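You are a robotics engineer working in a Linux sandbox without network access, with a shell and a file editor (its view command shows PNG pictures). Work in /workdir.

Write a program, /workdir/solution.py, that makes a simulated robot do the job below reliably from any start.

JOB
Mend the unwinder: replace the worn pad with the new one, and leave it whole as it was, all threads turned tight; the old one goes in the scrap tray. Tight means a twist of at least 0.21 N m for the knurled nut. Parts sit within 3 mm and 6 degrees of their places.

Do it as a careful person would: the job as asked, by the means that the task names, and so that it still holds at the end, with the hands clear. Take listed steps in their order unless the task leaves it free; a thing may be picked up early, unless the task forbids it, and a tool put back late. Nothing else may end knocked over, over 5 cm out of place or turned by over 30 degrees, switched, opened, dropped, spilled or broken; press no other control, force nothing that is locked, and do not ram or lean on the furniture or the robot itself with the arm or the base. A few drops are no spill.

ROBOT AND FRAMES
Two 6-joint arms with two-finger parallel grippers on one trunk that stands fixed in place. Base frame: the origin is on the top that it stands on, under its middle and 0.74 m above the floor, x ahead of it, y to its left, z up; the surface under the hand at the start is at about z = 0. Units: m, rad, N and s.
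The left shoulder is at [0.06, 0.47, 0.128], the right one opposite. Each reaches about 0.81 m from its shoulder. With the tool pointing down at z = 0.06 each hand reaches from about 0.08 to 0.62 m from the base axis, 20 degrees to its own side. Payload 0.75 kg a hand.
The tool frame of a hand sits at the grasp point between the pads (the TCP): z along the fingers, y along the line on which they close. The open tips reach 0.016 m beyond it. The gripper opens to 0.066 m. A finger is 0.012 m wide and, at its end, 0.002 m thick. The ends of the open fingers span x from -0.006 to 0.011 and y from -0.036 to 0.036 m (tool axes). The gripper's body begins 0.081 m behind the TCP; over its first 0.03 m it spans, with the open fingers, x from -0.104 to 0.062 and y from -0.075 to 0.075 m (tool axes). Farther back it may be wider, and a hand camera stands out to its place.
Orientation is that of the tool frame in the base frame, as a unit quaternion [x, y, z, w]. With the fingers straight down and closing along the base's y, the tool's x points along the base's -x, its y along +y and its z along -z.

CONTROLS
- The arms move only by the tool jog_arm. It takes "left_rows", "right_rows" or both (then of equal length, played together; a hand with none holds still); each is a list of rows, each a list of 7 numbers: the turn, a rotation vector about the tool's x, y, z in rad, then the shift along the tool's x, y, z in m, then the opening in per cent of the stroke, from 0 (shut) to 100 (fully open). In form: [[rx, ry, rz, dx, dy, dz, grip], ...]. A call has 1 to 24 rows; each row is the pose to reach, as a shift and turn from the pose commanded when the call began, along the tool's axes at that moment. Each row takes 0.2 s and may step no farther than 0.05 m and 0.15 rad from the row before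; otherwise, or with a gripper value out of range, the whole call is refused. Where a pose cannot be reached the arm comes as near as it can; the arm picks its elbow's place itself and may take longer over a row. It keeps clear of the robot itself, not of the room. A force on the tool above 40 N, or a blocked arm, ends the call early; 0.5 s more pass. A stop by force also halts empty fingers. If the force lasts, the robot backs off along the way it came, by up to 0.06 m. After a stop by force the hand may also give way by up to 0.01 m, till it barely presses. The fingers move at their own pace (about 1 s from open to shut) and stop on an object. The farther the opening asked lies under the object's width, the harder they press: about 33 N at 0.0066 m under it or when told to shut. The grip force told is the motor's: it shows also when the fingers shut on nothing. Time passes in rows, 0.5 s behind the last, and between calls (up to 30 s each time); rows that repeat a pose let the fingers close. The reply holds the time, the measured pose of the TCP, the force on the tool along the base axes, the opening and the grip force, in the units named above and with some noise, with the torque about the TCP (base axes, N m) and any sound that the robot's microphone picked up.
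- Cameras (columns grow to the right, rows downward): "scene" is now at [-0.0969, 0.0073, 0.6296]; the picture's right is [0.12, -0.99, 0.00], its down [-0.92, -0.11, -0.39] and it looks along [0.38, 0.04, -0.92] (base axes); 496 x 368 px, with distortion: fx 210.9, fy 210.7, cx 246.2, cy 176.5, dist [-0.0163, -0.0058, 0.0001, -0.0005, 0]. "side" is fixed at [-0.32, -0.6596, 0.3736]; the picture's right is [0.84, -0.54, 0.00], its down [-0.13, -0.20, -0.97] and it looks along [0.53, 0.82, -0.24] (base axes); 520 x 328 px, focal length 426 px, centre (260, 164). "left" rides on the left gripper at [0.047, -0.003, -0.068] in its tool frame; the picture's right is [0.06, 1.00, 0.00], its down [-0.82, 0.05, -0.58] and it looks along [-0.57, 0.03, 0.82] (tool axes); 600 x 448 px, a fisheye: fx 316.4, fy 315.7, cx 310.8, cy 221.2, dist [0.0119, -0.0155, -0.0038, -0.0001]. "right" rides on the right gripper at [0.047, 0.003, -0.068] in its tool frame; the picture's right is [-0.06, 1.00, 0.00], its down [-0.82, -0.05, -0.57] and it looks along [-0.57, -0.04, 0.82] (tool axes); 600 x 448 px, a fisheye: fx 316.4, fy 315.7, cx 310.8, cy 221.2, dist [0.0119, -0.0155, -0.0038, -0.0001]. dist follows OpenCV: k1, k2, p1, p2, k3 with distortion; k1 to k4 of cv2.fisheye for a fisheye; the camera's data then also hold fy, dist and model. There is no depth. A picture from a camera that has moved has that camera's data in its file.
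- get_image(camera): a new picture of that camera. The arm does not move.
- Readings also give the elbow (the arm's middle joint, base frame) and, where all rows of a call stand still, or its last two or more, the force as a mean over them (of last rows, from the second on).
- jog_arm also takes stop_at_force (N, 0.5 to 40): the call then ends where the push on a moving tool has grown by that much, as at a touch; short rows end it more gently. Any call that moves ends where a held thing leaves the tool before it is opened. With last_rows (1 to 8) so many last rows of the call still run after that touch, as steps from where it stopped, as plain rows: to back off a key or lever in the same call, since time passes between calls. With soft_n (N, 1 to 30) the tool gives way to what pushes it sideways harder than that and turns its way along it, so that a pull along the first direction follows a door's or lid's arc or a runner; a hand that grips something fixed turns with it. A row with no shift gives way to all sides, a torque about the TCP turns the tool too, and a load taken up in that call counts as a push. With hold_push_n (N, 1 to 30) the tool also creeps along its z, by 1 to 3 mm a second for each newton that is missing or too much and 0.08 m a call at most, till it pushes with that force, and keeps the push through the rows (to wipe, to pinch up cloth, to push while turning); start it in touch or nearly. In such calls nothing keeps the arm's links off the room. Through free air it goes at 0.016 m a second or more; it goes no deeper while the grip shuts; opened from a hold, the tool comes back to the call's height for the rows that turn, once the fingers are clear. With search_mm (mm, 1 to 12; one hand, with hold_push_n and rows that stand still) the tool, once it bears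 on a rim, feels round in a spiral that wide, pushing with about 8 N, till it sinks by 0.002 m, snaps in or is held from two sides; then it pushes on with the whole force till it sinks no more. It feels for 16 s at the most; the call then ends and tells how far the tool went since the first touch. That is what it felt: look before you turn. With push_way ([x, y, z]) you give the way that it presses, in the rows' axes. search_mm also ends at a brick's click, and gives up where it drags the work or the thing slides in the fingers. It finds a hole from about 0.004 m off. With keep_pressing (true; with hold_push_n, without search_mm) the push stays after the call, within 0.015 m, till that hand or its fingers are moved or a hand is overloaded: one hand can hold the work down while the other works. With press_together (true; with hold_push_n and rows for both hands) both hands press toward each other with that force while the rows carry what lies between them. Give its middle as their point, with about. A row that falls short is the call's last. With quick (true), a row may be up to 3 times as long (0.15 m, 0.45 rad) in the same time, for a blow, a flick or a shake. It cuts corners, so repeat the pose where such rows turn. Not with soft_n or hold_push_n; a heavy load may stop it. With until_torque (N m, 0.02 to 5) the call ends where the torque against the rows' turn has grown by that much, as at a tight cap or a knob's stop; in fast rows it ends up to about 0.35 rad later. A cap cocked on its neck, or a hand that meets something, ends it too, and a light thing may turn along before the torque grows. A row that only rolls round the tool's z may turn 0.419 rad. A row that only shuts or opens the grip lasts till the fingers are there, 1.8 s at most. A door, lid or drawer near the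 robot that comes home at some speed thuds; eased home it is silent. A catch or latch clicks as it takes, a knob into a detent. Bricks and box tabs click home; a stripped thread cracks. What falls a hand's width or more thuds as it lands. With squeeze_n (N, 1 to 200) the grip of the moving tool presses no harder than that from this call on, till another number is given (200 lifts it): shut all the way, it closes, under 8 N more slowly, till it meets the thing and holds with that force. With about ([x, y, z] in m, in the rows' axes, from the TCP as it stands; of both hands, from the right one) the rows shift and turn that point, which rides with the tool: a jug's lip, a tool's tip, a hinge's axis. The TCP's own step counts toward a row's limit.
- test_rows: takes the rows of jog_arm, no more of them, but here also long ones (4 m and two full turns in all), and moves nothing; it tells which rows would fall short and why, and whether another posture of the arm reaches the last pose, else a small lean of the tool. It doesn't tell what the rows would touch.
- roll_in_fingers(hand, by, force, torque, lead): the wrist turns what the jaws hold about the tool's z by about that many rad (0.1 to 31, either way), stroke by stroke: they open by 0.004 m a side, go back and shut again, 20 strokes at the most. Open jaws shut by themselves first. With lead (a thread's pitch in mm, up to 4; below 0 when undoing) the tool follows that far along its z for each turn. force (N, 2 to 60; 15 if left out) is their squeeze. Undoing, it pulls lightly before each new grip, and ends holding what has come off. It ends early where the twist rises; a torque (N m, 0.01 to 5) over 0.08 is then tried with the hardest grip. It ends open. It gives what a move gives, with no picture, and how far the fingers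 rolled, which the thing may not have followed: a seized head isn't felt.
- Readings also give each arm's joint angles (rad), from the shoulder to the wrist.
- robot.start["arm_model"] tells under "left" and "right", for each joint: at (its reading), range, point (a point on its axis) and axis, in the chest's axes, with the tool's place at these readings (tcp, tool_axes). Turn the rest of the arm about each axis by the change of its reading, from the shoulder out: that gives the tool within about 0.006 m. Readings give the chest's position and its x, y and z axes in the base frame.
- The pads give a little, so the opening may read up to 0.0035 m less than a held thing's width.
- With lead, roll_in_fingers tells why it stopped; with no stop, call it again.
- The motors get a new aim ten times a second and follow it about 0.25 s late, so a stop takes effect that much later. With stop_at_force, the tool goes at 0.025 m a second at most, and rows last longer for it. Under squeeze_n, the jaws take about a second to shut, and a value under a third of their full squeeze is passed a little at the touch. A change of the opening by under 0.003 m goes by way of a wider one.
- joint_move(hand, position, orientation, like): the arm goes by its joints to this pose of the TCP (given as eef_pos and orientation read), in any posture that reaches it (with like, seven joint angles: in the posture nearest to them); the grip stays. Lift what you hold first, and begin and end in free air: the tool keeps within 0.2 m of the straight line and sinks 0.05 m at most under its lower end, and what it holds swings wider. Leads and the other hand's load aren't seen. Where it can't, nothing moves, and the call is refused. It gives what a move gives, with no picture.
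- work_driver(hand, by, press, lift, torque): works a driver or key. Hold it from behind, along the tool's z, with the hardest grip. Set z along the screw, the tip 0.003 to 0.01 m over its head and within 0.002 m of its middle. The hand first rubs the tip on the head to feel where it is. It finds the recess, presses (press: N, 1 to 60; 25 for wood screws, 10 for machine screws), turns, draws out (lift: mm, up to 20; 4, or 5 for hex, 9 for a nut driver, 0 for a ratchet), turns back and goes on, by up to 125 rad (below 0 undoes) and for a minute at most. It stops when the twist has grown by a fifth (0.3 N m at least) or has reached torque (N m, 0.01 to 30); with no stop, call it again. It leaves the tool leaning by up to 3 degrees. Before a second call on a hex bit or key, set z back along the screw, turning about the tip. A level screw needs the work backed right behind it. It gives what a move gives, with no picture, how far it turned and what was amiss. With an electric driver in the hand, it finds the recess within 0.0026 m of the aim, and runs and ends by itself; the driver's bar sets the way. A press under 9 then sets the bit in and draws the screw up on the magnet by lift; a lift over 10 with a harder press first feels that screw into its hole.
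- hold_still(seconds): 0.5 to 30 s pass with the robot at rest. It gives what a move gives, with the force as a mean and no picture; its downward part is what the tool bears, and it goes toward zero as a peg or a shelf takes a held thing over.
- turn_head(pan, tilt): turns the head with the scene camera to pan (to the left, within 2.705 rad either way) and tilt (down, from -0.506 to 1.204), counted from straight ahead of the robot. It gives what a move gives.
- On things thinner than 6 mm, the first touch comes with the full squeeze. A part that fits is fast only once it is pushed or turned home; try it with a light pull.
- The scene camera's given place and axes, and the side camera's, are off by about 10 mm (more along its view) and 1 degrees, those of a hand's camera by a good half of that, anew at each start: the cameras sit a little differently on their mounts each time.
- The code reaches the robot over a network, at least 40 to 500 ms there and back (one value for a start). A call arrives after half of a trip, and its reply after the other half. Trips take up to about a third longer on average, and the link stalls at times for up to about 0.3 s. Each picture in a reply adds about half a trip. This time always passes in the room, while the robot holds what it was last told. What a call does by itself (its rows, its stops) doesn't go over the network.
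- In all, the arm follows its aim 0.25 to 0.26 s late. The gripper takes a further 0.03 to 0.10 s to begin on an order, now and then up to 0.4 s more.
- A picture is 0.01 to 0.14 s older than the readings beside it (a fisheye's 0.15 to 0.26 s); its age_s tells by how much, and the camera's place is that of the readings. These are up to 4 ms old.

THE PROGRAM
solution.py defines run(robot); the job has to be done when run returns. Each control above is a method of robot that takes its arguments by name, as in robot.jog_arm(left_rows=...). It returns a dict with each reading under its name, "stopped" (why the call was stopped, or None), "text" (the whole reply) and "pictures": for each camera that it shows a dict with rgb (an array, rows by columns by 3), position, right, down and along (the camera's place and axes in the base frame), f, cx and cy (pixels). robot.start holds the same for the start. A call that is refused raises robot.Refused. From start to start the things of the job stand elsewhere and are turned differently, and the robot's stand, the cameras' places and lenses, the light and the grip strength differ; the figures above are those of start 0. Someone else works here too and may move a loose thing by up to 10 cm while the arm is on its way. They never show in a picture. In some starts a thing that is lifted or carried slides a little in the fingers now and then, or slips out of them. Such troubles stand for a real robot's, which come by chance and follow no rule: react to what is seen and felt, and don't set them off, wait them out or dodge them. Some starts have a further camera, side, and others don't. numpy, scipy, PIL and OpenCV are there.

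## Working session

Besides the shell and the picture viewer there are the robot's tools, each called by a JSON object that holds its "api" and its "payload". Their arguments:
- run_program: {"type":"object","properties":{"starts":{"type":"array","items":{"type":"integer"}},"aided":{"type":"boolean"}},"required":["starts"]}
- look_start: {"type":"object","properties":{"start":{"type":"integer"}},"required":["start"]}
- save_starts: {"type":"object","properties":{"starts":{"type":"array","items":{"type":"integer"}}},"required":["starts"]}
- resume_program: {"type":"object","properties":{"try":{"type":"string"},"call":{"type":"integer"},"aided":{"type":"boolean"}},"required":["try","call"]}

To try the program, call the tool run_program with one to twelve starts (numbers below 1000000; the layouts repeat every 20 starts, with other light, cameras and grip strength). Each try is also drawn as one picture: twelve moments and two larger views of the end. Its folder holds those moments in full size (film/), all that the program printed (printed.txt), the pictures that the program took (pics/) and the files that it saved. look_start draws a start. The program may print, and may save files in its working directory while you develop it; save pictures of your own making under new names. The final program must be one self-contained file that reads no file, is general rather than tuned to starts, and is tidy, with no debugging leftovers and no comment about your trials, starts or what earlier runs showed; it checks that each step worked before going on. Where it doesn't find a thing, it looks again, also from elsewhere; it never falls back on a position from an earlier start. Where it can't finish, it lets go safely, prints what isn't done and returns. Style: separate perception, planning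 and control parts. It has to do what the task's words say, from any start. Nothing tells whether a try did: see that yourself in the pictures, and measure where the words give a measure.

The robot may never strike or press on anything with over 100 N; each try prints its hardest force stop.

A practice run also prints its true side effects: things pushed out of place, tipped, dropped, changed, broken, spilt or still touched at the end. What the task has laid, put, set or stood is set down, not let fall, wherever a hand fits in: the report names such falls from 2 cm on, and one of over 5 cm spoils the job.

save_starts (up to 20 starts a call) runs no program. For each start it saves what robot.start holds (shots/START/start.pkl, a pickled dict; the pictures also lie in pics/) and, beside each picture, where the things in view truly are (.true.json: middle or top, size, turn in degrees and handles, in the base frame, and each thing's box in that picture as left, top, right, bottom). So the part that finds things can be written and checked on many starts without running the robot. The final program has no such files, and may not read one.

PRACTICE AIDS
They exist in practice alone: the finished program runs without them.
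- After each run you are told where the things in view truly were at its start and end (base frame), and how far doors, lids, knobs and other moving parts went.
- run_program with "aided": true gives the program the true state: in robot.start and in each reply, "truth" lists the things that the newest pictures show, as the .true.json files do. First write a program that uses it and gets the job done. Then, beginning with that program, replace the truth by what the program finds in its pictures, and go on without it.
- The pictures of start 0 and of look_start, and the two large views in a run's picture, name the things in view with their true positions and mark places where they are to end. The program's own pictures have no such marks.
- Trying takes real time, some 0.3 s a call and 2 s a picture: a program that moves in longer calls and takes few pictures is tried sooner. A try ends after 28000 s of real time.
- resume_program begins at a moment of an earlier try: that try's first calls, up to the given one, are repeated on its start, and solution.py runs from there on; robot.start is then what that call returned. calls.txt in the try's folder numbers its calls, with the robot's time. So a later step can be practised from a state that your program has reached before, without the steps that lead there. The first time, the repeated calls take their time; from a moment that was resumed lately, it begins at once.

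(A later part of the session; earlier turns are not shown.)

```bash
cd /workdir && cat tools/build.sh tools/shim.py; cat tools/ed.py; ls runs/022_start107/pics | grep png | tail -60 | tr '\n' ' '
```

```text
#!/bin/bash
# build.sh exp/e4.py | dev | final
cd /workdir
case $1 in
 final) cat src/*.py > solution.py;;
 dev) cat src/*.py $2 tools/shim.py > solution.py;;
 *) cat $(ls src/*.py | grep -v 50_) $1 tools/shim.py > solution.py;;
esac
python3 -c "import ast;ast.parse(open('solution.py').read())"


# ------------------------------------------------------------ development shim
import pickle as _pickle, copy as _copy, time as _time
_LOG = {'fits': [], 'pics': [], 'calls': []}
_out = open('trace.txt', 'w', buffering=1)
def trace(*a): print(*a, file=_out)
def mm(v): return np.round(np.asarray(v) * 1000, 1).tolist()
def deg(v): return np.round(np.degrees(v), 1).tolist()
_TRUTH = {}
_TN = {'nut': 'knurled nut', 'sleeve': 'spacer sleeve', 'flange': 'top flange', 'roll': 'sticker roll', 'platter': 'spool platter', 'worn pad': 'worn pad', 'new pad': 'new pad', 'tray': 'scrap tray'}
def _truth(rep):
    _TRUTH.clear()
    for t in rep.get('truth', []): _TRUTH[t['name']] = t
def truth(n):
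    t = _TRUTH.get(_TN.get(n, n)); return None if t is None else (mm(t['centre']), t['tilt']) + ((t['yaw'],) if n == 'nut' else ())
_call0 = Rig.call
def _call(self, control, moving, **a):
    rep = _call0(self, control, moving, **a); _truth(rep)
    _LOG['calls'].append((control, moving, a, {k: v for k, v in rep.items() if k not in ('pictures',)}))
    s = f"#{len(_LOG['calls']) + len(_LOG['pics'])} t={rep['t']} {control.replace('jog_arm', '')} {moving} " + ' '.join(str(len(v)) if k.endswith('rows') else f'{k}={v}' for k, v in a.items())
    if moving:
        P = self.world.pose(moving); s += f" at {mm(P[:3,3])} yaw {deg(tool_yaw(P))} lean {deg(np.pi - lean(P))} open {mm(self.opening(moving))} F {rep[moving + '_wrist_force']} Mz {rep[moving + '_moment'][2]}"
    if rep['stopped']: s += ' STOPPED ' + rep['stopped']
    known = ('left_', 'right_', 'chest', 'head', 't:', 'right joints', 'left joints', 'stopped', 'stops so far')
    extra = [l for l in rep['text'].split('\n') if not l.startswith(known)]
    trace(s, *extra); return rep
Rig.call = _call
def _picture(self, camera):
    if camera in HANDS: self.world.new_picture(camera)
    rep = self.robot.get_image(camera=camera); _truth(rep); shot = rep['pictures'][camera]
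    p = Picture(shot); p.index = len(_LOG['pics']); _LOG['pics'].append({**shot, 'rgb': cv2.imencode('.png', shot['rgb'])[1], 'camera': camera, 'truth': rep.get('truth')})
    trace(f"#{len(_LOG['calls']) + len(_LOG['pics'])} picture p{p.index} {camera}"); return p
Rig.picture = _picture
_fit0 = World.fit
def _snapshot(w):
    s = w.state(); return dict(state=s[:3] + (s[3].astype(np.float32),), angles=dict(w.angles), openings={h: w.shapes[h].opening for h in HANDS})
def _fit(self, picture, camera, names, *a, **k):
    before = _snapshot(self); cam = self.CAMERAS[camera]; rel0 = inverse(self.pose(cam)) @ self.pose(names[-1]); p0 = self.pose(names[-1])
    share = _fit0(self, picture, camera, names, *a, **k)
    rel1 = inverse(self.pose(cam)) @ self.pose(names[-1]); after = _snapshot(self); after['state'] = after['state'][:3] + (None,)
    _LOG['fits'].append(dict(pic=getattr(picture, 'index', None), camera=camera, names=list(names), before=before, after=after, share=share, a=a, k=k))
    d, r = gap(rel0, rel1); n = names[-1]; P = self.pose(n)
    s = f"    f{len(_LOG['fits']) - 1} p{getattr(picture, 'index', None)} {camera} {names[0]}{'+' * (len(names) - 1)} share {share:.2f} moved {mm(d)} {deg(r)}"
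    if len(names) == 1 and n in _TN: s += f" mid {mm(transform(P, [0, 0, 0.0125 if n == 'tray' else self.shapes[n].height / 2]))} tilt {deg(P[:2, 2])} true {truth(n)}"
    trace(s); return share
World.fit = _fit
def _wrap(name):
    f = getattr(Job, name)
    def g(self, *a, **k):
        trace('==', name, *[getattr(x, 'name', x if isinstance(x, str) else '') for x in a]); return f(self, *a, **k)
    setattr(Job, name, g)
if 'Job' in globals():
    for _n in ('survey', 'search', 'pick_up', 'draw_off', 'unscrew', 'park', 'scrap', 'start_on_spindle', 'slide_home', 'start_thread', 'run_down', 'recover', 'tighten', 'inspect_tray', 'pass_ledge'):
        if hasattr(Job, _n): _wrap(_n)
if 'Job' in globals():
    _let0 = Job.let_go
    def _let(self):
        import traceback; trace(traceback.format_exc()); print(traceback.format_exc()[-600:]); _let0(self)
    Job.let_go = _let
_init0 = Failure.__init__
def _finit(self, *a): trace('!!', type(self).__name__, *a); _init0(self, *a)
Failure.__init__ = _finit
_run0 = run
def run(robot):
    _LOG['start'] = {k: v for k, v in robot.start.items() if k != 'pictures'}; _truth(robot.start)
    try: _run0(robot)
    finally:
        _pickle.dump(_LOG, open('log.pkl', 'wb')); _out.flush()
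def sub(f,a,b,n=1):
    f='/workdir/'+f; s=open(f).read(); assert s.count(a)==n,(f,a,s.count(a)); open(f,'w').write(s.replace(a,b))
def span(f,a,b,new):
    f='/workdir/'+f; s=open(f).read(); assert s.count(a)==1,(a,s.count(a)); i=s.index(a); j=s.index(b,i+1) if b else len(s); open(f,'w').write(s[:i]+new+s[j:])
g,m,e,f,p,c,j=['src/'+n+'.py' for n in ('00_geometry','10_models','20_perception','25_finding','30_planning','40_control','50_job')]
169_right.png 170_scene.png 172_left.png 178_left.png 181_left.png 183_left.png 186_left.png 194_left.png 195_right.png 196_scene.png 198_left.png 206_left.png 209_left.png 211_left.png 215_left.png 222_left.png 223_right.png 224_scene.png 226_left.png 232_left.png 238_right.png 240_right.png 246_right.png 250_left.png 253_right.png 255_right.png 259_right.png 266_left.png 269_right.png 271_right.png 277_right.png 283_left.png 286_right.png 288_right.png 293_right.png 300_left.png 303_right.png 305_right.png 310_right.png 317_left.png 320_right.png 322_right.png 325_right.png 333_left.png 336_right.png 338_right.png 341_right.png 353_left.png 356_right.png 358_right.png 363_right.png 368_left.png 371_right.png 373_right.png 377_right.png 385_left.png 388_right.png 390_right.png 394_right.png 404_left.png 
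```

```bash
cd /workdir && tools/build.sh dev && python3 - <<'E'
import cv2,numpy as np
ims=[cv2.imread(f'runs/022_start107/pics/{n}.png') for n in ('238_right','240_right','246_right','250_left','255_right','259_right')]
cv2.imwrite('view/a.png',np.vstack([np.hstack(ims[:3]),np.hstack(ims[3:])]))
E
```

```text
(no output)
```

View /workdir/view/a.png

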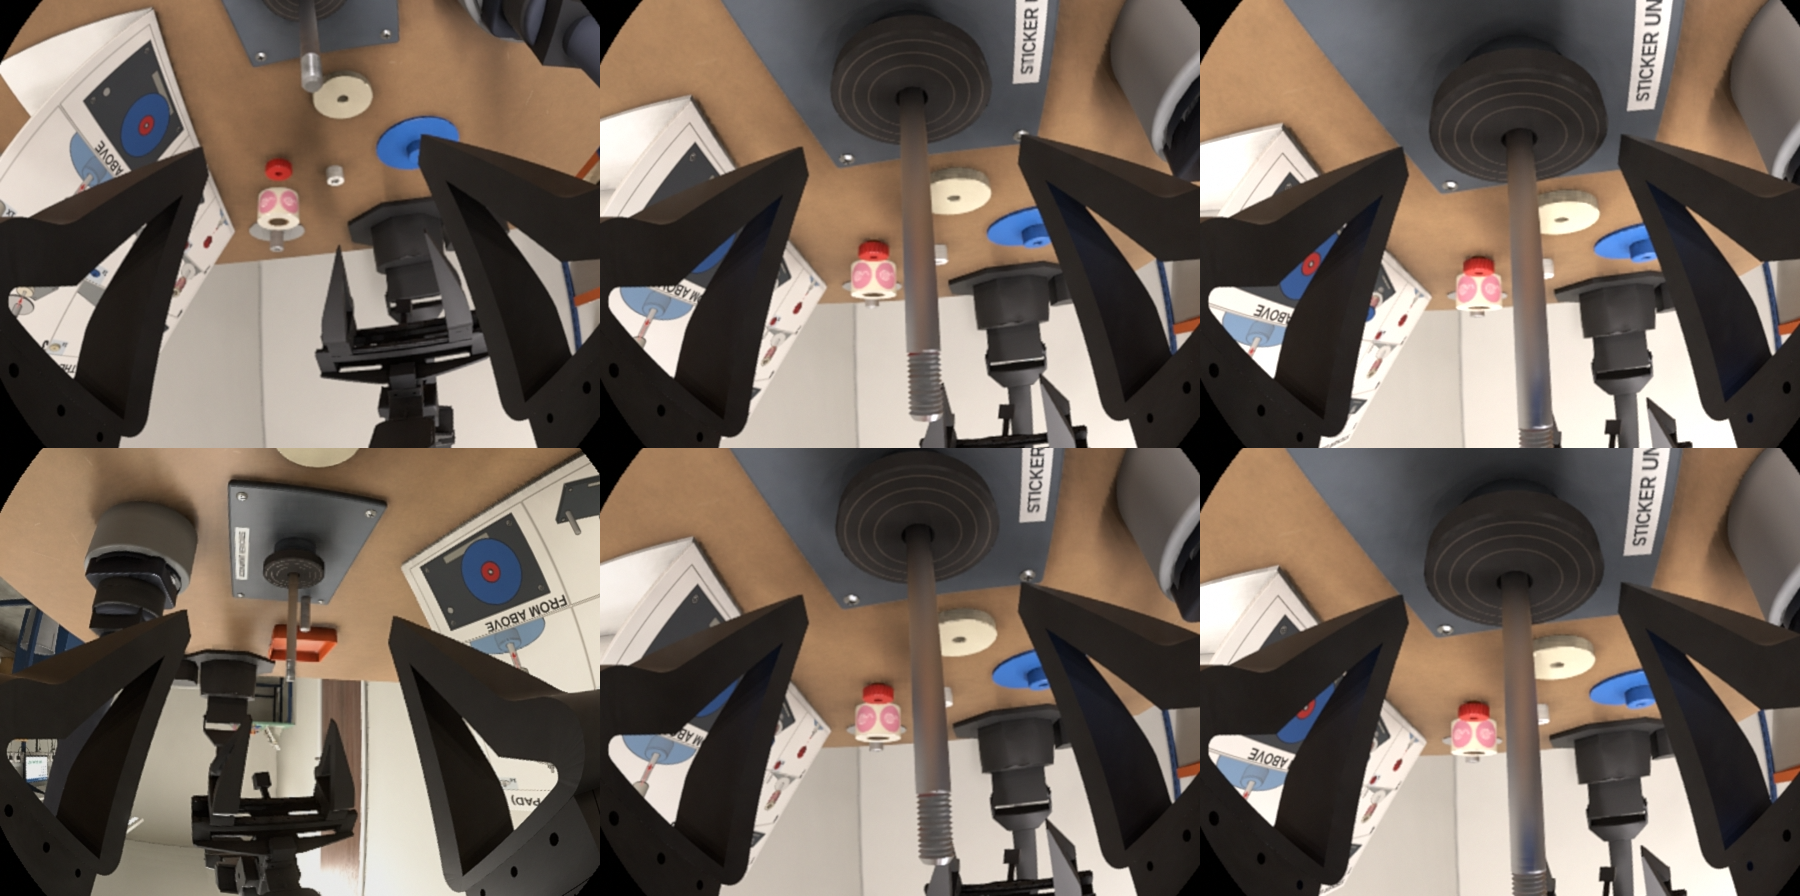

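{"api": "run_program", "payload": {"starts": [107], "aided": true}}

```text
start 107: the program ran to its end; ended at 1080 s after 600 calls; force stops 1, the hardest at 40 N; side effects: none; picture: runs/023_start107/film.png
truly, at the start (base frame, m): new pad middle [0.133, 0.128, 0.005], turned -119.0 degrees; spool platter middle [0.14, 0.0, 0.055], turned -90.0 degrees; sticker roll middle [0.14, 0.0, 0.06], turned -90.0 degrees; top flange middle [0.14, 0.0, 0.089], turned -90.0 degrees; spacer sleeve middle [0.14, 0.0, 0.108], turned -90.0 degrees; knurled nut middle [0.14, 0.0, 0.125], turned -90.0 degrees; pad tray top [0.19, -0.27, 0.004], turned -90.0 degrees; unwinder leaflet middle [0.397, 0.17, 0.133], turned -105.0 degrees; scrap tray middle [0.19, -0.27, 0.013], turned -90.0 degrees
truly, at the end (base frame, m): new pad middle [0.14, -0.001, 0.031], turned -112.0 degrees; spool platter middle [0.14, 0.0, 0.055], turned -83.0 degrees; sticker roll middle [0.141, 0.0, 0.06], turned -91.0 degrees; top flange middle [0.141, 0.0, 0.089], turned -79.0 degrees; spacer sleeve middle [0.14, -0.001, 0.108], turned -89.0 degrees; knurled nut middle [0.14, 0.0, 0.125], turned 19.0 degrees; worn pad middle [0.221, -0.251, 0.009], turned -114.0 degrees; pad tray top [0.201, -0.251, 0.004], turned -89.0 degrees; scrap tray middle [0.201, -0.251, 0.013], turned -89.0 degrees; unwinder leaflet middle [0.397, 0.17, 0.133], turned -105.0 degrees
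Trying again: the fingers did not close on the worn pad.
Trying again: the right hand was stopped (stopped in row 7 (right hand): the held thing left the tool; the commanded pose is now the measured one).
Trying again: the fingers did not close on the worn pad.
Trying again: the right hand was stopped (stopped in row 6 (right hand): the force on the tool passed its limit at 40 N (the readings are from after the stop); the commanded pose is now the measured one).
The nut is tight, at about 0.43 N m.
The unwinder is mended, and the worn pad is in the scrap tray.
```

```bash
cd /workdir && awk '/== draw_off worn pad/{f=1} f{print} /== pick_up new pad/{if(f)exit}' runs/023_start107/trace.txt | cut -c1-230 | head -170
```

```text
== draw_off worn pad tray
#200 t=360.7  left 3 at [280.1, 428.9, 75.0] yaw -6.6 lean 3.1 open 65.7 F [-2.2, 0.8, 0.0] Mz 0.04
#201 t=365.6  left 21 at [130.9, 157.6, 154.9] yaw -78.2 lean 42.0 open 65.7 F [1.9, 0.6, -2.2] Mz -0.06
#202 t=366.9  right 3 at [125.5, -148.4, 162.5] yaw 78.3 lean 43.0 open 65.9 F [0.9, 0.5, 0.8] Mz -0.01
#203 t=369.6  right 10 at [159.9, -3.1, 168.1] yaw 78.2 lean 30.8 open 65.9 F [1.0, -1.7, -2.5] Mz 0.02
#204 picture p59 right
    f155 p59 right unwinder+ share 0.31 moved 0.0 0.0
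#205 t=372.9  right 11 at [151.5, 0.3, 70.0] yaw 78.4 lean 31.6 open 65.9 F [0.6, 0.0, -0.8] Mz 0.02
#206 picture p60 right
    f156 p60 right unwinder+ share 0.47 moved 0.0 0.0
#207 t=374.8  right 4 at [159.2, -2.0, 62.4] yaw 78.7 lean 31.6 open 65.9 F [0.6, -3.3, -0.7] Mz 0.07
#208 t=376.3  right 4 at [157.8, -2.4, 61.9] yaw 78.8 lean 31.4 open 65.9 F [0.3, -1.5, -0.5] Mz -0.06
#209 t=377.9  right 4 at [155.8, -2.1, 60.6] yaw 79.1 lean 32.0 open 65.9 F [1.0, -1.4, -0.9] Mz 0.05
#210 t=379.7  right 6 at [156.1, -3.1, 46.1] yaw 78.3 lean 31.1 open 65.9 F [-1.4, -4.2, -1.9] Mz -0.01
#211 picture p61 right
    f157 p61 right unwinder+ share 0.59 moved 0.0 0.0
#212 t=381.7  right 4 at [156.7, -1.3, 47.5] yaw 78.5 lean 31.6 open 65.9 F [-1.4, -3.8, -0.9] Mz 0.05
#213 t=383.2  right 3 at [152.1, 0.3, 47.9] yaw 79.1 lean 31.9 open 44.3 F [-1.8, -1.7, -1.2] Mz 0.02
!! Mishap the fingers did not close on the worn pad
== recover worn pad
#214 t=384.8  right 3 at [155.4, -0.8, 47.8] yaw 78.6 lean 31.6 open 65.8 F [-1.3, -3.4, -0.8] Mz -0.03
#215 t=388.3  right 14 at [156.5, -1.7, 168.2] yaw 78.4 lean 31.8 open 65.8 F [0.4, 2.3, -0.6] Mz 0.01
#216 picture p62 left
    f158 p62 left unwinder share 0.78 moved 2.3 0.4
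    f159 p62 left worn pad share 0.75 moved 0.8 0.3 mid [157.9, 3.3, 30.6] tilt [0.2, -0.3] true ([141.0, 0.0, 31.0], 0)
    f160 p62 left worn pad share 0.38 moved 0.0 0.0 mid [157.3, 3.3, 134.0] tilt [0.0, 0.0] true ([141.0, 0.0, 31.0], 0)
    f161 p62 left worn pad share 0.38 moved 0.0 0.0 mid [157.3, 3.3, 118.0] tilt [0.0, 0.0] true ([141.0, 0.0, 31.0], 0)
    f162 p62 left worn pad share 0.75 moved 0.8 0.3 mid [157.9, 3.3, 30.6] tilt [0.2, -0.3] true ([141.0, 0.0, 31.0], 0)
== draw_off worn pad tray
#217 t=390.1  right 3 at [156.3, -1.7, 168.2] yaw 78.5 lean 31.7 open 65.8 F [0.8, 2.6, -0.8] Mz 0.02
#218 t=392.0  right 6 at [157.4, -1.4, 172.8] yaw 78.6 lean 31.4 open 65.8 F [1.3, -1.8, -2.3] Mz 0.03
#219 picture p63 right
    f163 p63 right unwinder+ share 0.29 moved 0.0 0.0
#220 t=395.5  right 11 at [157.2, 0.6, 66.2] yaw 78.0 lean 31.8 open 65.8 F [-0.4, 2.4, 0.1] Mz -0.02
#221 picture p64 right
    f164 p64 right unwinder+ share 0.53 moved 0.0 0.0
#222 t=397.5  right 4 at [156.3, -3.5, 60.1] yaw 78.8 lean 31.9 open 65.8 F [-0.7, 2.1, -2.4] Mz -0.03
#223 t=399.0  right 4 at [156.5, -1.4, 61.4] yaw 78.6 lean 32.6 open 65.8 F [1.1, 3.9, -0.7] Mz 0.05
#224 t=400.9  right 6 at [157.0, -1.9, 46.9] yaw 78.7 lean 31.3 open 65.8 F [-1.5, -1.7, -0.3] Mz -0.01
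#225 picture p65 right
    f165 p65 right unwinder+ share 0.58 moved 0.0 0.0
#226 t=403.4  right 3 at [155.2, -1.2, 47.4] yaw 78.6 lean 31.3 open 50.6 F [0.1, 0.2, 0.3] Mz 0.04
#227 t=405.4  right 24 at [155.2, 0.2, 79.8] yaw 78.2 lean 32.2 open 43.9 F [0.5, 1.9, 3.8] Mz -0.01 STOPPED stopped in row 7 (right hand): the held thing left the tool; the commanded pose is now the measured one
!! Mishap the right hand was stopped (stopped in row 7 (right hand): the held thing left the tool; the commanded pose is now the measured one)
== recover worn pad
#228 t=407.1  right 3 at [155.6, 0.0, 79.1] yaw 78.3 lean 32.2 open 65.9 F [0.8, -1.0, 2.7] Mz -0.02
#229 t=409.9  right 11 at [155.1, -2.5, 159.3] yaw 78.5 lean 31.2 open 65.9 F [-0.8, -0.2, -1.4] Mz -0.01
#230 picture p66 left
    f166 p66 left unwinder share 0.77 moved 1.7 0.1
    f167 p66 left worn pad share 0.73 moved 0.5 0.3 mid [157.4, 3.2, 30.6] tilt [0.1, -0.3] true ([140.0, 0.0, 31.0], 0)
    f168 p66 left worn pad share 0.37 moved 0.0 0.0 mid [157.2, 3.3, 134.0] tilt [0.0, 0.0] true ([140.0, 0.0, 31.0], 0)
    f169 p66 left worn pad share 0.39 moved 0.0 0.0 mid [157.2, 3.3, 118.0] tilt [0.0, 0.0] true ([140.0, 0.0, 31.0], 0)
    f170 p66 left worn pad share 0.08 moved 0.0 0.0 mid [157.2, 3.3, 63.0] tilt [0.0, 0.0] true ([140.0, 0.0, 31.0], 0)
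== draw_off worn pad tray
#231 t=411.7  right 3 at [155.0, -2.5, 159.3] yaw 78.5 lean 31.2 open 65.9 F [-1.0, -1.3, -1.5] Mz -0.01
#232 t=413.6  right 6 at [156.7, -0.8, 169.3] yaw 78.5 lean 31.5 open 65.9 F [0.2, 2.6, -1.1] Mz -0.01
#233 picture p67 right
    f171 p67 right unwinder+ share 0.31 moved 0.0 0.0
#234 t=416.9  right 11 at [156.4, -1.3, 68.1] yaw 78.8 lean 31.5 open 65.9 F [1.9, -1.2, -1.1] Mz 0.05
#235 picture p68 right
    f172 p68 right unwinder+ share 0.49 moved 0.0 0.0
#236 t=418.9  right 4 at [157.5, -2.1, 61.1] yaw 78.2 lean 31.3 open 65.9 F [1.0, -1.7, -1.8] Mz 0.05
#237 t=420.8  right 6 at [155.6, -1.0, 49.6] yaw 78.5 lean 31.6 open 65.9 F [1.0, 2.7, -1.3] Mz -0.03
#238 picture p69 right
    f173 p69 right unwinder+ share 0.56 moved 0.0 0.0
#239 t=422.9  right 4 at [155.8, -1.8, 47.1] yaw 78.4 lean 32.4 open 65.9 F [0.0, -0.6, -1.1] Mz 0.0
#240 t=424.5  right 3 at [151.1, 1.0, 48.3] yaw 78.8 lean 33.0 open 44.0 F [-0.8, 3.9, 0.7] Mz -0.04
!! Mishap the fingers did not close on the worn pad
== recover worn pad
#241 t=426.0  right 3 at [152.1, -0.3, 47.4] yaw 78.8 lean 32.8 open 66.1 F [-0.8, 3.4, 0.2] Mz -0.03
#242 t=429.5  right 14 at [151.6, -2.7, 165.4] yaw 78.8 lean 32.6 open 66.1 F [-2.5, -3.5, -2.7] Mz -0.05
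#243 picture p70 left
    f174 p70 left unwinder share 0.76 moved 0.2 0.1
    f175 p70 left worn pad share 0.76 moved 0.6 0.3 mid [157.7, 3.3, 30.6] tilt [0.2, -0.2] true ([140.0, 0.0, 31.0], 0)
    f176 p70 left worn pad share 0.39 moved 0.0 0.0 mid [157.2, 3.3, 134.0] tilt [0.0, 0.0] true ([140.0, 0.0, 31.0], 0)
    f177 p70 left worn pad share 0.34 moved 0.0 0.0 mid [157.2, 3.3, 118.0] tilt [0.0, 0.0] true ([140.0, 0.0, 31.0], 0)
    f178 p70 left worn pad share 0.76 moved 0.5 0.3 mid [157.7, 3.3, 30.5] tilt [0.2, -0.2] true ([140.0, 0.0, 31.0], 0)
== draw_off worn pad tray
#244 t=431.2  right 3 at [151.3, -2.8, 165.3] yaw 78.8 lean 32.6 open 66.1 F [-1.4, -4.4, -2.5] Mz -0.05
#245 t=433.2  right 6 at [156.3, 0.8, 174.7] yaw 78.6 lean 32.0 open 66.1 F [0.2, 0.3, -0.6] Mz 0.02
#246 picture p71 right
    f179 p71 right unwinder+ share 0.32 moved 0.0 0.0
#247 t=436.6  right 11 at [155.3, -0.5, 64.8] yaw 78.5 lean 31.1 open 66.1 F [0.0, -1.6, -1.2] Mz 0.03
#248 picture p72 right
    f180 p72 right unwinder+ share 0.53 moved 0.0 0.0
#249 t=438.6  right 4 at [155.7, -2.5, 60.6] yaw 78.4 lean 31.6 open 66.1 F [1.0, -4.6, -2.1] Mz 0.05
#250 t=440.5  right 6 at [155.3, -2.3, 48.4] yaw 78.6 lean 31.8 open 66.1 F [0.6, -6.1, -0.6] Mz 0.05
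#251 picture p73 right
    f181 p73 right unwinder+ share 0.58 moved 0.0 0.0
#252 t=442.6  right 4 at [155.1, -1.8, 44.4] yaw 78.7 lean 31.5 open 66.1 F [1.6, -2.4, -2.6] Mz 0.02
#253 t=444.1  right 4 at [157.0, -1.2, 45.2] yaw 78.1 lean 31.6 open 66.1 F [0.2, -1.4, -1.6] Mz 0.02
#254 t=446.1  right 3 at [155.9, -1.0, 45.2] yaw 78.5 lean 31.6 open 50.9 F [-0.4, -1.9, -0.2] Mz 0.03
#255 t=451.6  right 24 at [149.9, 0.8, 168.8] yaw 79.3 lean 31.9 open 50.9 F [-0.2, 4.8, 0.5] Mz -0.02
#256 picture p74 right
    f182 p74 right unwinder share 0.31 moved 0.0 0.0
    f183 p74 right worn pad share 0.86 moved 7.1 0.8 mid [150.4, 3.4, 147.4] tilt [0.0, 0.3] true ([135.0, -1.0, 153.0], 0)
#257 picture p75 left
    f184 p75 left unwinder share 0.88 moved 0.3 0.1
    f185 p75 left worn pad share 0.64 moved 6.5 0.9 mid [151.0, 5.0, 153.6] tilt [-0.3, -0.5] true ([135.0, -1.0, 153.0], 0)
== scrap worn pad
#258 picture p76 scene
    f186 p76 scene tray share 0.62 moved 2.3 0.4 mid [217.7, -266.2, 12.5] tilt [0.0, 0.0] true ([190.0, -270.0, 13.0], 0)
#259 t=457.6  right 20 at [175.0, -266.3, 138.3] yaw 2.1 lean 31.9 open 50.9 F [-1.8, 0.1, -2.7] Mz -0.08
#260 picture p77 right
    f187 p77 right tray share 0.74 moved 3.2 3.8 mid [217.6, -265.5, 12.5] tilt [0.0, 0.0] true ([190.0, -270.0, 13.0], 0)
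#261 t=460.3  right 8 at [215.2, -265.1, 76.1] yaw -1.1 lean 31.9 open 50.9 F [2.0, 1.1, -1.7] Mz 0.1
#262 picture p78 right
    f188 p78 right tray share 0.73 moved 1.7 0.4 mid [217.5, -266.0, 12.5] tilt [0.0, 0.0] true ([190.0, -270.0, 13.0], 0)
#263 picture p79 right
    f189 p79 right worn pad share 0.88 moved 0.2 0.2 mid [218.1, -264.8, 55.7] tilt [-0.0, 0.1] true ([215.0, -268.0, 54.0], 1)
#264 t=463.0  right 7 at [215.3, -262.7, 45.0] yaw -1.1 lean 32.8 open 50.9 F [-0.3, 2.4, 2.2] Mz -0.05
#265 t=464.9  right 7 at [217.4, -261.9, 40.2] yaw -0.2 lean 33.6 open 51.1 F [-1.1, -1.5, 1.8] Mz -0.03 STOPPED stopped in row 6 (right hand): the force on the tool passed its limit at 40 N (the readings are from after the stop);
!! Mishap the right hand was stopped (stopped in row 6 (right hand): the force on the tool passed its limit at 40 N (the readings are from after the stop); the commanded pose is now the measured one)
== recover worn pad
== park worn pad
#266 picture p80 scene
#267 t=470.4  right 21 at [276.6, -94.9, 62.0] yaw 117.6 lean 31.8 open 51.1 F [-6.5, -6.0, 0.5] Mz -0.15
#268 t=471.9  right 4 at [276.6, -92.1, 64.7] yaw 117.7 lean 32.3 open 51.1 F [1.8, 2.8, 1.3] Mz -0.1
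#269 picture p81 right
    f190 p81 right worn pad share 0.35 moved 0.0 0.0 mid [275.2, -89.8, 43.3] tilt [0.4, -0.0] true ([258.0, -83.0, 47.0], 24)
    f191 p81 right worn pad share 0.27 moved 0.0 0.0 mid [274.9, -89.4, 42.4] tilt [0.4, -0.0] true ([258.0, -83.0, 47.0], 24)
    f192 p81 right worn pad share 0.34 moved 0.0 0.0 mid [273.4, -86.5, 37.4] tilt [0.4, -0.0] true ([258.0, -83.0, 47.0], 24)
    f193 p81 right worn pad share 0.34 moved 0.0 0.0 mid [275.5, -90.3, 43.1] tilt [-5.0, 10.0] true ([258.0, -83.0, 47.0], 24)
    f194 p81 right worn pad share 0.23 moved 0.0 0.0 mid [273.9, -87.5, 38.0] tilt [-5.0, 10.0] true ([258.0, -83.0, 47.0], 24)
    f195 p81 right worn pad share 0.69 moved 1.1 5.2 mid [274.7, -88.7, 43.0] tilt [9.2, -13.7] true ([258.0, -83.0, 47.0], 24)
    f196 p81 right worn pad share 0.65 moved 6.6 5.4 mid [274.7, -88.4, 42.7] tilt [7.3, -15.1] true ([258.0, -83.0, 47.0], 24)
    f197 p81 right worn pad share 0.23 moved 0.0 0.0 mid [275.9, -91.2, 43.9] tilt [-10.1, 19.7] true ([258.0, -83.0, 47.0], 24)
    f198 p81 right worn pad share 0.22 moved 0.0 0.0 mid [274.4, -88.4, 38.8] tilt [-10.1, 19.7] true ([258.0, -83.0, 47.0], 24)
    f199 p81 right worn pad share 0.86 moved 2.8 0.5 mid [274.8, -88.9, 43.9] tilt [10.2, -19.7] true ([258.0, -83.0, 47.0], 24)
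    f200 p81 right worn pad share 0.87 moved 8.7 0.5 mid [274.8, -88.9, 43.9] tilt [10.2, -19.9] true ([258.0, -83.0, 47.0], 24)
#270 t=478.7  right 17 at [271.2, -87.4, 34.1] yaw 117.5 lean 9.2 open 51.1 F [-1.2, -1.6, 0.0] Mz -0.06
#271 t=480.6  right 6 at [276.6, -84.9, 24.3] yaw 117.7 lean 9.3 open 51.1 F [2.8, 4.0, -0.5] Mz 0.07
#272 t=482.0  right 3 at [276.0, -84.4, 24.4] yaw 117.5 lean 9.6 open 64.9 F [0.2, 0.8, -1.6] Mz -0.05
#273 t=484.3  right 8 at [276.3, -85.1, 75.7] yaw 117.5 lean 9.5 open 64.9 F [-2.0, -2.4, -0.3] Mz -0.14
#274 picture p82 right
    f201 p82 right worn pad share 0.85 moved 2.8 0.3 mid [279.2, -88.4, 5.0] tilt [0.0, 0.0] true ([263.0, -85.0, 5.0], 0)
    f202 p82 right worn pad share 0.86 moved 3.1 0.3 mid [279.2, -89.3, 5.0] tilt [0.0, 0.0] true ([263.0, -85.0, 5.0], 0)
== pick_up worn pad tray
#275 t=486.8  right 3 at [275.3, -86.2, 78.2] yaw 117.3 lean 9.6 open 64.9 F [-1.3, -1.5, -1.2] Mz -0.05
#276 t=490.3  right 14 at [264.7, -133.4, 89.9] yaw 71.6 lean 32.1 open 64.9 F [-0.1, 2.0, 0.2] Mz -0.03
#277 picture p83 right
    f203 p83 right worn pad share 0.89 moved 1.8 1.1 mid [278.7, -90.4, 5.0] tilt [0.0, 0.0] true ([263.0, -85.0, 5.0], 0)
    f204 p83 right worn pad share 0.89 moved 1.8 1.2 mid [278.9, -90.4, 5.0] tilt [0.0, 0.0] true ([263.0, -85.0, 5.0], 0)
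#278 t=493.4  right 8 at [276.5, -93.3, 38.2] yaw 66.0 lean 31.3 open 64.9 F [1.1, 2.7, -1.5] Mz -0.09
#279 picture p84 right
    f205 p84 right worn pad share 0.88 moved 1.9 0.6 mid [277.9, -90.2, 5.0] tilt [0.0, 0.0] true ([263.0, -85.0, 5.0], 0)
#280 t=495.2  right 4 at [276.0, -95.6, 35.5] yaw 65.7 lean 31.7 open 64.9 F [0.5, -0.3, -0.5] Mz 0.05
#281 t=497.1  right 6 at [275.8, -95.9, 21.0] yaw 65.9 lean 31.2 open 64.9 F [-1.0, 0.7, -1.8] Mz -0.04
#282 picture p85 right
    f206 p85 right worn pad share 0.86 moved 0.5 0.0 mid [277.8, -90.3, 5.0] tilt [0.0, 0.0] true ([263.0, -85.0, 5.0], 0)
#283 t=499.2  right 3 at [275.1, -94.8, 21.7] yaw 66.0 lean 31.5 open 52.5 F [-1.1, 2.8, -1.5] Mz 0.03
#284 t=501.3  right 7 at [276.5, -93.9, 47.6] yaw 66.0 lean 31.9 open 52.5 F [-0.7, 0.6, -0.7] Mz -0.06
#285 picture p86 right
    f207 p86 right worn pad share 0.78 moved 0.2 0.2 mid [278.8, -89.0, 31.0] tilt [-0.0, -0.5] true ([262.0, -84.0, 31.0], 0)
    f208 p86 right worn pad share 0.78 moved 1.0 0.3 mid [278.8, -89.0, 31.0] tilt [-0.0, -0.5] true ([262.0, -84.0, 31.0], 0)
    f209 p86 right worn pad share 0.78 moved 6.8 0.3 mid [278.8, -89.0, 30.9] tilt [-0.1, -0.6] true ([262.0, -84.0, 31.0], 0)
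    f210 p86 right worn pad share 0.27 moved 0.0 0.0 mid [278.7, -88.8, 30.1] tilt [4.4, 10.0] true ([262.0, -84.0, 31.0], 0)
    f211 p86 right worn pad share 0.34 moved 0.0 0.0 mid [280.0, -85.9, 25.0] tilt [4.4, 10.0] true ([262.0, -84.0, 31.0], 0)
    f212 p86 right worn pad share 0.34 moved 0.0 0.0 mid [278.9, -88.4, 30.2] tilt [-4.9, -10.8] true ([262.0, -84.0, 31.0], 0)
    f213 p86 right worn pad share 0.33 moved 0.0 0.0 mid [280.2, -85.5, 25.1] tilt [-4.9, -10.8] true ([262.0, -84.0, 31.0], 0)
    f214 p86 right worn pad share 0.13 moved 0.0 0.0 mid [278.6, -88.9, 30.1] tilt [8.8, 20.0] true ([262.0, -84.0, 31.0], 0)
    f215 p86 right worn pad share 0.23 moved 0.0 0.0 mid [279.9, -86.0, 25.0] tilt [8.8, 20.0] true ([262.0, -84.0, 31.0], 0)
    f216 p86 right worn pad share 0.15 moved 0.0 0.0 mid [278.9, -88.3, 30.3] tilt [-9.4, -20.7] true ([262.0, -84.0, 31.0], 0)
    f217 p86 right worn pad share 0.20 moved 0.0 0.0 mid [280.2, -85.3, 25.2] tilt [-9.4, -20.7] true ([262.0, -84.0, 31.0], 0)
== scrap worn pad
#286 picture p87 scene
    f218 p87 scene tray share 0.54 moved 2.9 0.6 mid [226.7, -249.4, 12.5] tilt [0.0, 0.0] true ([200.0, -252.0, 13.0], 0)
#287 t=509.5  right 18 at [182.7, -251.3, 136.8] yaw 1.1 lean 31.9 open 52.5 F [1.4, -0.4, 0.8] Mz -0.01
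#288 picture p88 right
    f219 p88 right tray share 0.83 moved 5.4 1.0 mid [224.0, -251.7, 12.5] tilt [0.0, 0.0] true ([200.0, -252.0, 13.0], 0)
```

```bash
cd /workdir && python3 tools/show.py 023_start107 1.4 640 480 3 f156 f157 f173 f186 f187 f188; cat src/20_perception.py
```

```text
# ============================================================ perception

class Picture:
    """One picture with its lens."""

    def __init__(self, shot):
        self.rgb = np.ascontiguousarray(shot["rgb"])
        self.lab = cv2.GaussianBlur(cv2.cvtColor(self.rgb.astype(np.float32) / 255, cv2.COLOR_RGB2Lab), (0, 0), 0.6)
        self.tones = np.log(self.rgb.astype(np.float32) + 6) @ np.float32([[1 / 3, 1, 0], [1 / 3, -1, 1], [1 / 3, 0, -1]])
        self.focal = np.array([shot["f"], shot.get("fy", shot["f"])])
        self.centre = np.array([shot["cx"], shot["cy"]])
        self.size = np.array(self.rgb.shape[1::-1])
        self.fisheye = shot.get("model") == "fisheye"
        self.dist = np.array(shot.get("dist", np.zeros(5)), float)
        self.told_pose = make_pose(shot["position"], np.transpose([shot["right"], shot["down"], shot["along"]]))

    def project(self, points):
        """Pixels of points given in the camera's axes."""
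        flat, depth = points[..., :2], points[..., 2:]
        if self.fisheye:
            away = np.linalg.norm(flat, axis=-1, keepdims=True) + 1e-12
            angle = np.minimum(np.arctan2(away, depth), 1.3)
            return self.centre + self.focal * flat / away * angle * np.polyval([*self.dist[::-1], 1], angle ** 2)
        k1, k2, p1, p2, k3 = self.dist
        flat = flat / np.maximum(depth, 1e-3)
        square = np.minimum(np.sum(flat ** 2, axis=-1, keepdims=True), 3.0)
        bent = flat * (np.polyval([k3, k2, k1, 1], square) + 2 * (flat @ [[p2], [p1]])) + square * [p2, p1]
        return self.centre + self.focal * bent

    def shows(self, pixels):
        inside = np.all((pixels > 4) & (pixels < self.size - 5), axis=-1)
        if self.fisheye:
            inside &= np.linalg.norm(pixels - self.centre, axis=-1) < 0.98 * self.focal[0]
        return inside

    def sample(self, image, pixels):
        return cv2.remap(image, pixels.astype(np.float32), None, cv2.INTER_LINEAR, borderMode=cv2.BORDER_REPLICATE)

    def nearest_edges(self, pixels, normals, spread):
        """Offset along each normal of the likeliest edge, and that edge's contrast."""
        steps = np.arange(-2 * int(2.5 * spread + 2), 2 * int(2.5 * spread + 2) + 1) / 2
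        lines = pixels[:, None] + steps[:, None] * normals[:, None]
        along = (normals[:, ::-1] * [-1, 1])[:, None]
        colours = sum(self.sample(self.lab, lines + side * along) for side in (-1.2, 0, 1.2)) / 3
        contrast = np.linalg.norm(colours[:, 2:] - colours[:, :-2], axis=2)
        before, here, after, steps = contrast[:, :-2], contrast[:, 1:-1], contrast[:, 2:], steps[2:-2]
        merit = ((here >= before) & (here > after)) * np.minimum(here, 25) * np.exp(-0.5 * (steps / spread) ** 2)
        best = np.arange(len(pixels)), merit.argmax(axis=1)
        bend = np.minimum(before[best] - 2 * here[best] + after[best], -1e-6)
        finer = np.clip(0.25 * (before[best] - after[best]) / bend, -0.25, 0.25)
        return steps[best[1]] + finer, here[best] * (merit[best] > 0)

    def edge_support(self, pixels, normals):
        """Mean contrast across each row of trial edge pixels."""
        smooth = cv2.GaussianBlur(self.lab, (0, 0), 1.3)
        across = sum(self.sample(cv2.Sobel(smooth, -1, *order, ksize=1), pixels) * normals[:, axis, None]
                     for axis, order in enumerate(((1, 0), (0, 1))))
        return np.mean(np.minimum(np.linalg.norm(across, axis=2), 10) * self.shows(pixels), axis=1)


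@dataclass
class Edges:
    """Model edges as one camera should see them."""
    points: np.ndarray   # in the camera's axes
    pixels: np.ndarray
    normals: np.ndarray  # in the picture
    weights: np.ndarray
    slopes: np.ndarray   # pixels along the normal for each entry of the state
    sway: np.ndarray     # shift of their middle, in the camera's axes, for each entry of the state


class World:
    """Where everything is believed to be, with one covariance over all of it.

    A hand's state is the offsets of its joints from their readings; any other
    frame's state is a small twist of its pose relative to its parent.
    """

    CAMERAS = {"left": "left camera", "right": "right camera", "scene": "scene camera"}
    EDGE_NOISE = 1.5  # pixels; neighbouring samples share their errors

    def __init__(self, kinematics, angles):
        self.kinematics = kinematics
        self.angles = dict(angles)
        self.offsets = {hand: np.zeros(6) for hand in HANDS}
        self.shapes = {"unwinder": UNWINDER, "tray": TRAY, **{name: part.solid for name, part in PARTS.items()}}
        self.parents, self.locals, self.last_seen = {}, {}, {}
        names = [*HANDS, *self.CAMERAS.values(), *self.shapes]
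        self.slots = {name: slice(6 * index, 6 * index + 6) for index, name in enumerate(names)}
        self.covariance = np.zeros((6 * len(names),) * 2)
        for hand in HANDS:
            tool, twists = kinematics[hand].forward(self.angles[hand])
            at_tcp = np.linalg.solve(adjoint(tool), twists)[3:]
            self.covariance[self.slots[hand], self.slots[hand]] = np.linalg.inv(
                np.eye(6) / 0.05 ** 2 + at_tcp.T @ at_tcp / 0.007 ** 2)

    def put(self, name, parent, local, turn_doubt, shift_doubt):
        """Sets a frame's pose anew, with standard deviations along its own axes."""
        self.parents[name], self.locals[name] = parent, local
        self.covariance[self.slots[name]] = self.covariance[:, self.slots[name]] = 0
        self.doubt(name, np.r_[np.broadcast_to(turn_doubt, 3), np.broadcast_to(shift_doubt, 3)])

    def forget(self, name):
        if name in self.locals:
            self.last_seen[name] = self.position(name)
            del self.parents[name], self.locals[name]

    def doubt(self, name, deviations):
        self.covariance[self.slots[name], self.slots[name]] += np.diag(np.square(deviations))

    def doubt_level(self, name, deviations):
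        """Like doubt, with the deviations along the base's axes."""
        spread = np.kron(np.eye(2), self.pose(name)[:3, :3].T) * deviations
        self.covariance[self.slots[name], self.slots[name]] += spread @ spread.T

    def read_arm(self, hand, angles, opening):
        """Takes new readings; a joint that has moved may have crossed its play or bent otherwise."""
        travel = np.abs(angles - self.angles[hand])
        self.doubt(hand, 0.0002 + np.minimum(travel, 0.0025) + 0.008 * np.sqrt(travel))
        self.angles[hand], self.shapes[hand] = angles, Fingers(opening)

    def new_picture(self, hand):
        """No two pictures agree fully with the models, however still the hand has stood."""
        self.doubt(hand, np.full(6, 0.002))

    def children(self, parent):
        return [name for name, own in self.parents.items() if own == parent and name in self.shapes]

    def resting(self):
        """The known things that are in no hand."""
        return self.children(None) + self.children("unwinder")

    def frame(self, name):
        """A frame's pose, and its twist about the base origin for each entry of the state."""
        twists = np.zeros((6, len(self.covariance)))
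        if name is None:
            return np.eye(4), twists
        if name in HANDS:
            pose, twists[:, self.slots[name]] = self.kinematics[name].forward(self.angles[name] + self.offsets[name])
            return pose, twists
        parent, twists = self.frame(self.parents[name])
        pose = parent @ self.locals[name]
        twists[:, self.slots[name]] = adjoint(pose)
        return pose, twists

    def pose(self, name):
        return self.frame(name)[0]

    def position(self, name):
        return self.pose(name)[:3, 3]

    def state(self):
        return dict(self.offsets), dict(self.locals), dict(self.parents), self.covariance.copy()

    def restore(self, state):
        self.offsets, self.locals, self.parents = (dict(entry) for entry in state[:3])
        self.covariance = state[3].copy()

    def _shift_state(self, step):
        for hand in HANDS:
            self.offsets[hand] = self.offsets[hand] + step[self.slots[hand]]
        for name, local in self.locals.items():
            twist = step[self.slots[name]]
            self.locals[name] = local @ make_pose(twist[3:], turn(twist[:3]))

    def sight(self, camera, name, local, seen):
        """Takes in that a point of a thing shows where the camera would now see the point seen."""
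        (eye, eye_twists), (pose, twists) = self.frame(self.CAMERAS[camera]), self.frame(name)
        point, twists = transform(pose, local), twists - eye_twists
        across = np.linalg.svd([seen - eye[:3, 3]])[2][1:]
        slopes = across @ (twists[3:] + np.cross(twists[:3].T, point).T)
        gain = self.covariance @ slopes.T @ np.linalg.inv(slopes @ self.covariance @ slopes.T + 0.004 ** 2 * np.eye(2))
        self._shift_state(gain @ across @ (seen - point))
        self.covariance = self.covariance - gain @ slopes @ self.covariance

    def hidden(self, points, eye, but=()):
        """Which points (base frame) are covered by a known thing or by fingers."""
        hidden = np.zeros(len(points), bool)
        for name, shape in self.shapes.items():
            if name not in but and (name in HANDS or name in self.locals):
                back = inverse(self.pose(name))
                hidden |= shape.hides(transform(back, points), transform(back, eye))
        return hidden

    def edges(self, picture, camera, names):
        """The visible edges of the named things, or None where there are too few."""
        eye_pose, eye_twists = self.frame(self.CAMERAS[camera])
        eye, to_camera = eye_pose[:3, 3], inverse(eye_pose)
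        pieces, twists = [], []
        for name in names:
            pose, own_twists = self.frame(name)
            pixel = np.linalg.norm(pose[:3, 3] - eye) / picture.focal[0]
            points, tangents, weights = self.shapes[name].edges(transform(inverse(pose), eye), pixel)
            pieces.append((transform(pose, points), tangents @ pose[:3, :3].T, weights))
            twists.append(own_twists - eye_twists)
        owners = np.repeat(np.arange(len(names)), [len(piece[0]) for piece in pieces])
        points, tangents, weights = joined(pieces)
        seen = picture.shows(picture.project(transform(to_camera, points)))
        seen &= ~self.hidden(points, eye, but=set(names) & set(HANDS))
        if seen.sum() < 12:
            return None
        points, tangents, weights, twists = points[seen], tangents[seen], weights[seen], np.array(twists)[owners[seen]]
        local = transform(to_camera, points)
        pixels = picture.project(local)
        lens = np.stack([picture.project(local + 1e-5 * axis) - pixels for axis in eye_pose[:3, :3]], axis=2) / 1e-5
        normals = np.einsum("nij,nj->ni", lens, tangents)[:, ::-1] * [1, -1]
        normals /= np.linalg.norm(normals, axis=1, keepdims=True) + 1e-12
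        pull = np.einsum("ni,nij->nj", normals, lens)
        slopes = np.einsum("ni,nij->nj", np.c_[np.cross(points, pull), pull], twists)
        twist = twists.mean(axis=0)
        sway = to_camera[:3, :3] @ (twist[3:] + np.cross(twist[:3].T, points.mean(axis=0)).T)
        return Edges(local, pixels, normals, weights, slopes, sway)

    def _search(self, picture, edges):
        """Slides the edges over their likely range; gives the best offset of each along its normal."""
        variances, axes = np.linalg.eigh(edges.sway @ self.covariance @ edges.sway.T)
        deviations = np.sqrt(np.maximum(variances, 1e-12))
        every = max(1, len(edges.points) // 100)
        points, normals = edges.points[::every], edges.normals[::every]
        ranges = []
        for deviation, axis in zip(deviations, axes.T):
            moved = picture.project(points + deviation * axis) - edges.pixels[::every]
            count = int(min(3.2 * np.sqrt(np.mean(np.sum(moved * normals, axis=1) ** 2)) / 1.5, 14))
            ranges.append(np.linspace(-3.2, 3.2, 2 * count + 1) if count else np.zeros(1))
        grid = np.stack(np.meshgrid(*ranges), axis=-1).reshape(-1, 3)
        grid = grid[np.linalg.norm(grid, axis=1) < 3.9]
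        shifts = (grid * deviations) @ axes.T
        support = picture.edge_support(picture.project(points + shifts[:, None]), normals)
        best = shifts[np.argmax(support * (1 - 0.012 * np.sum(grid ** 2, axis=1)))]
        return np.sum((picture.project(edges.points + best) - edges.pixels) * edges.normals, axis=1)

    def _solve(self, edges, offsets, weights, spread, so_far):
        """One robust filter step; gives the change of the state and the new covariance."""
        slopes, step = edges.slopes, np.zeros(len(so_far))
        left = np.zeros(len(offsets)) if spread > 3 else offsets
        for _ in range(4):
            trust = weights / (1 + (2 * left / spread) ** 2) / max(self.EDGE_NOISE, 0.7 * spread) ** 2
            posterior = np.linalg.solve(np.eye(len(step)) + self.covariance @ (slopes.T * trust) @ slopes, self.covariance)
            step = posterior @ (slopes.T @ (trust * (offsets + slopes @ so_far))) - so_far
            left = offsets - slopes @ step
        return step, (posterior + posterior.T) / 2

    def fit(self, picture, camera, names, least=0.5):
        """Fits the named things to a picture.

        Gives the share of their edges that was found; under least, nothing is changed.
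        """
        before, so_far, share = self.state(), np.zeros(len(self.covariance)), 0.0
        for spread in (None, 3.5, 2.5, 1.8, 1.3, 1.0, 1.0):
            edges = self.edges(picture, camera, names)
            if edges is None:
                share = 0.0
                break
            if spread is None:
                step, posterior = self._solve(edges, self._search(picture, edges), edges.weights, 4.0, so_far)
            else:
                offsets, contrast = picture.nearest_edges(edges.pixels, edges.normals, spread)
                weights = edges.weights * np.clip((contrast - 1.5) / 8, 0, 1)
                step, posterior = self._solve(edges, offsets, weights, spread, so_far)
                share = np.average((np.abs(offsets) < 1.0) & (contrast > 3), weights=edges.weights)
            self._shift_state(step)
            so_far += step
        if share < least or share == 0:
            self.restore(before)
        else:
            self.covariance = posterior
            for name in {*HANDS, "scene camera"} - {camera, self.CAMERAS[camera]}:  # these followed to first order only
                self.doubt(name, np.full(6, 0.1 * np.linalg.norm(so_far[self.slots[name]])))
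        return share
```

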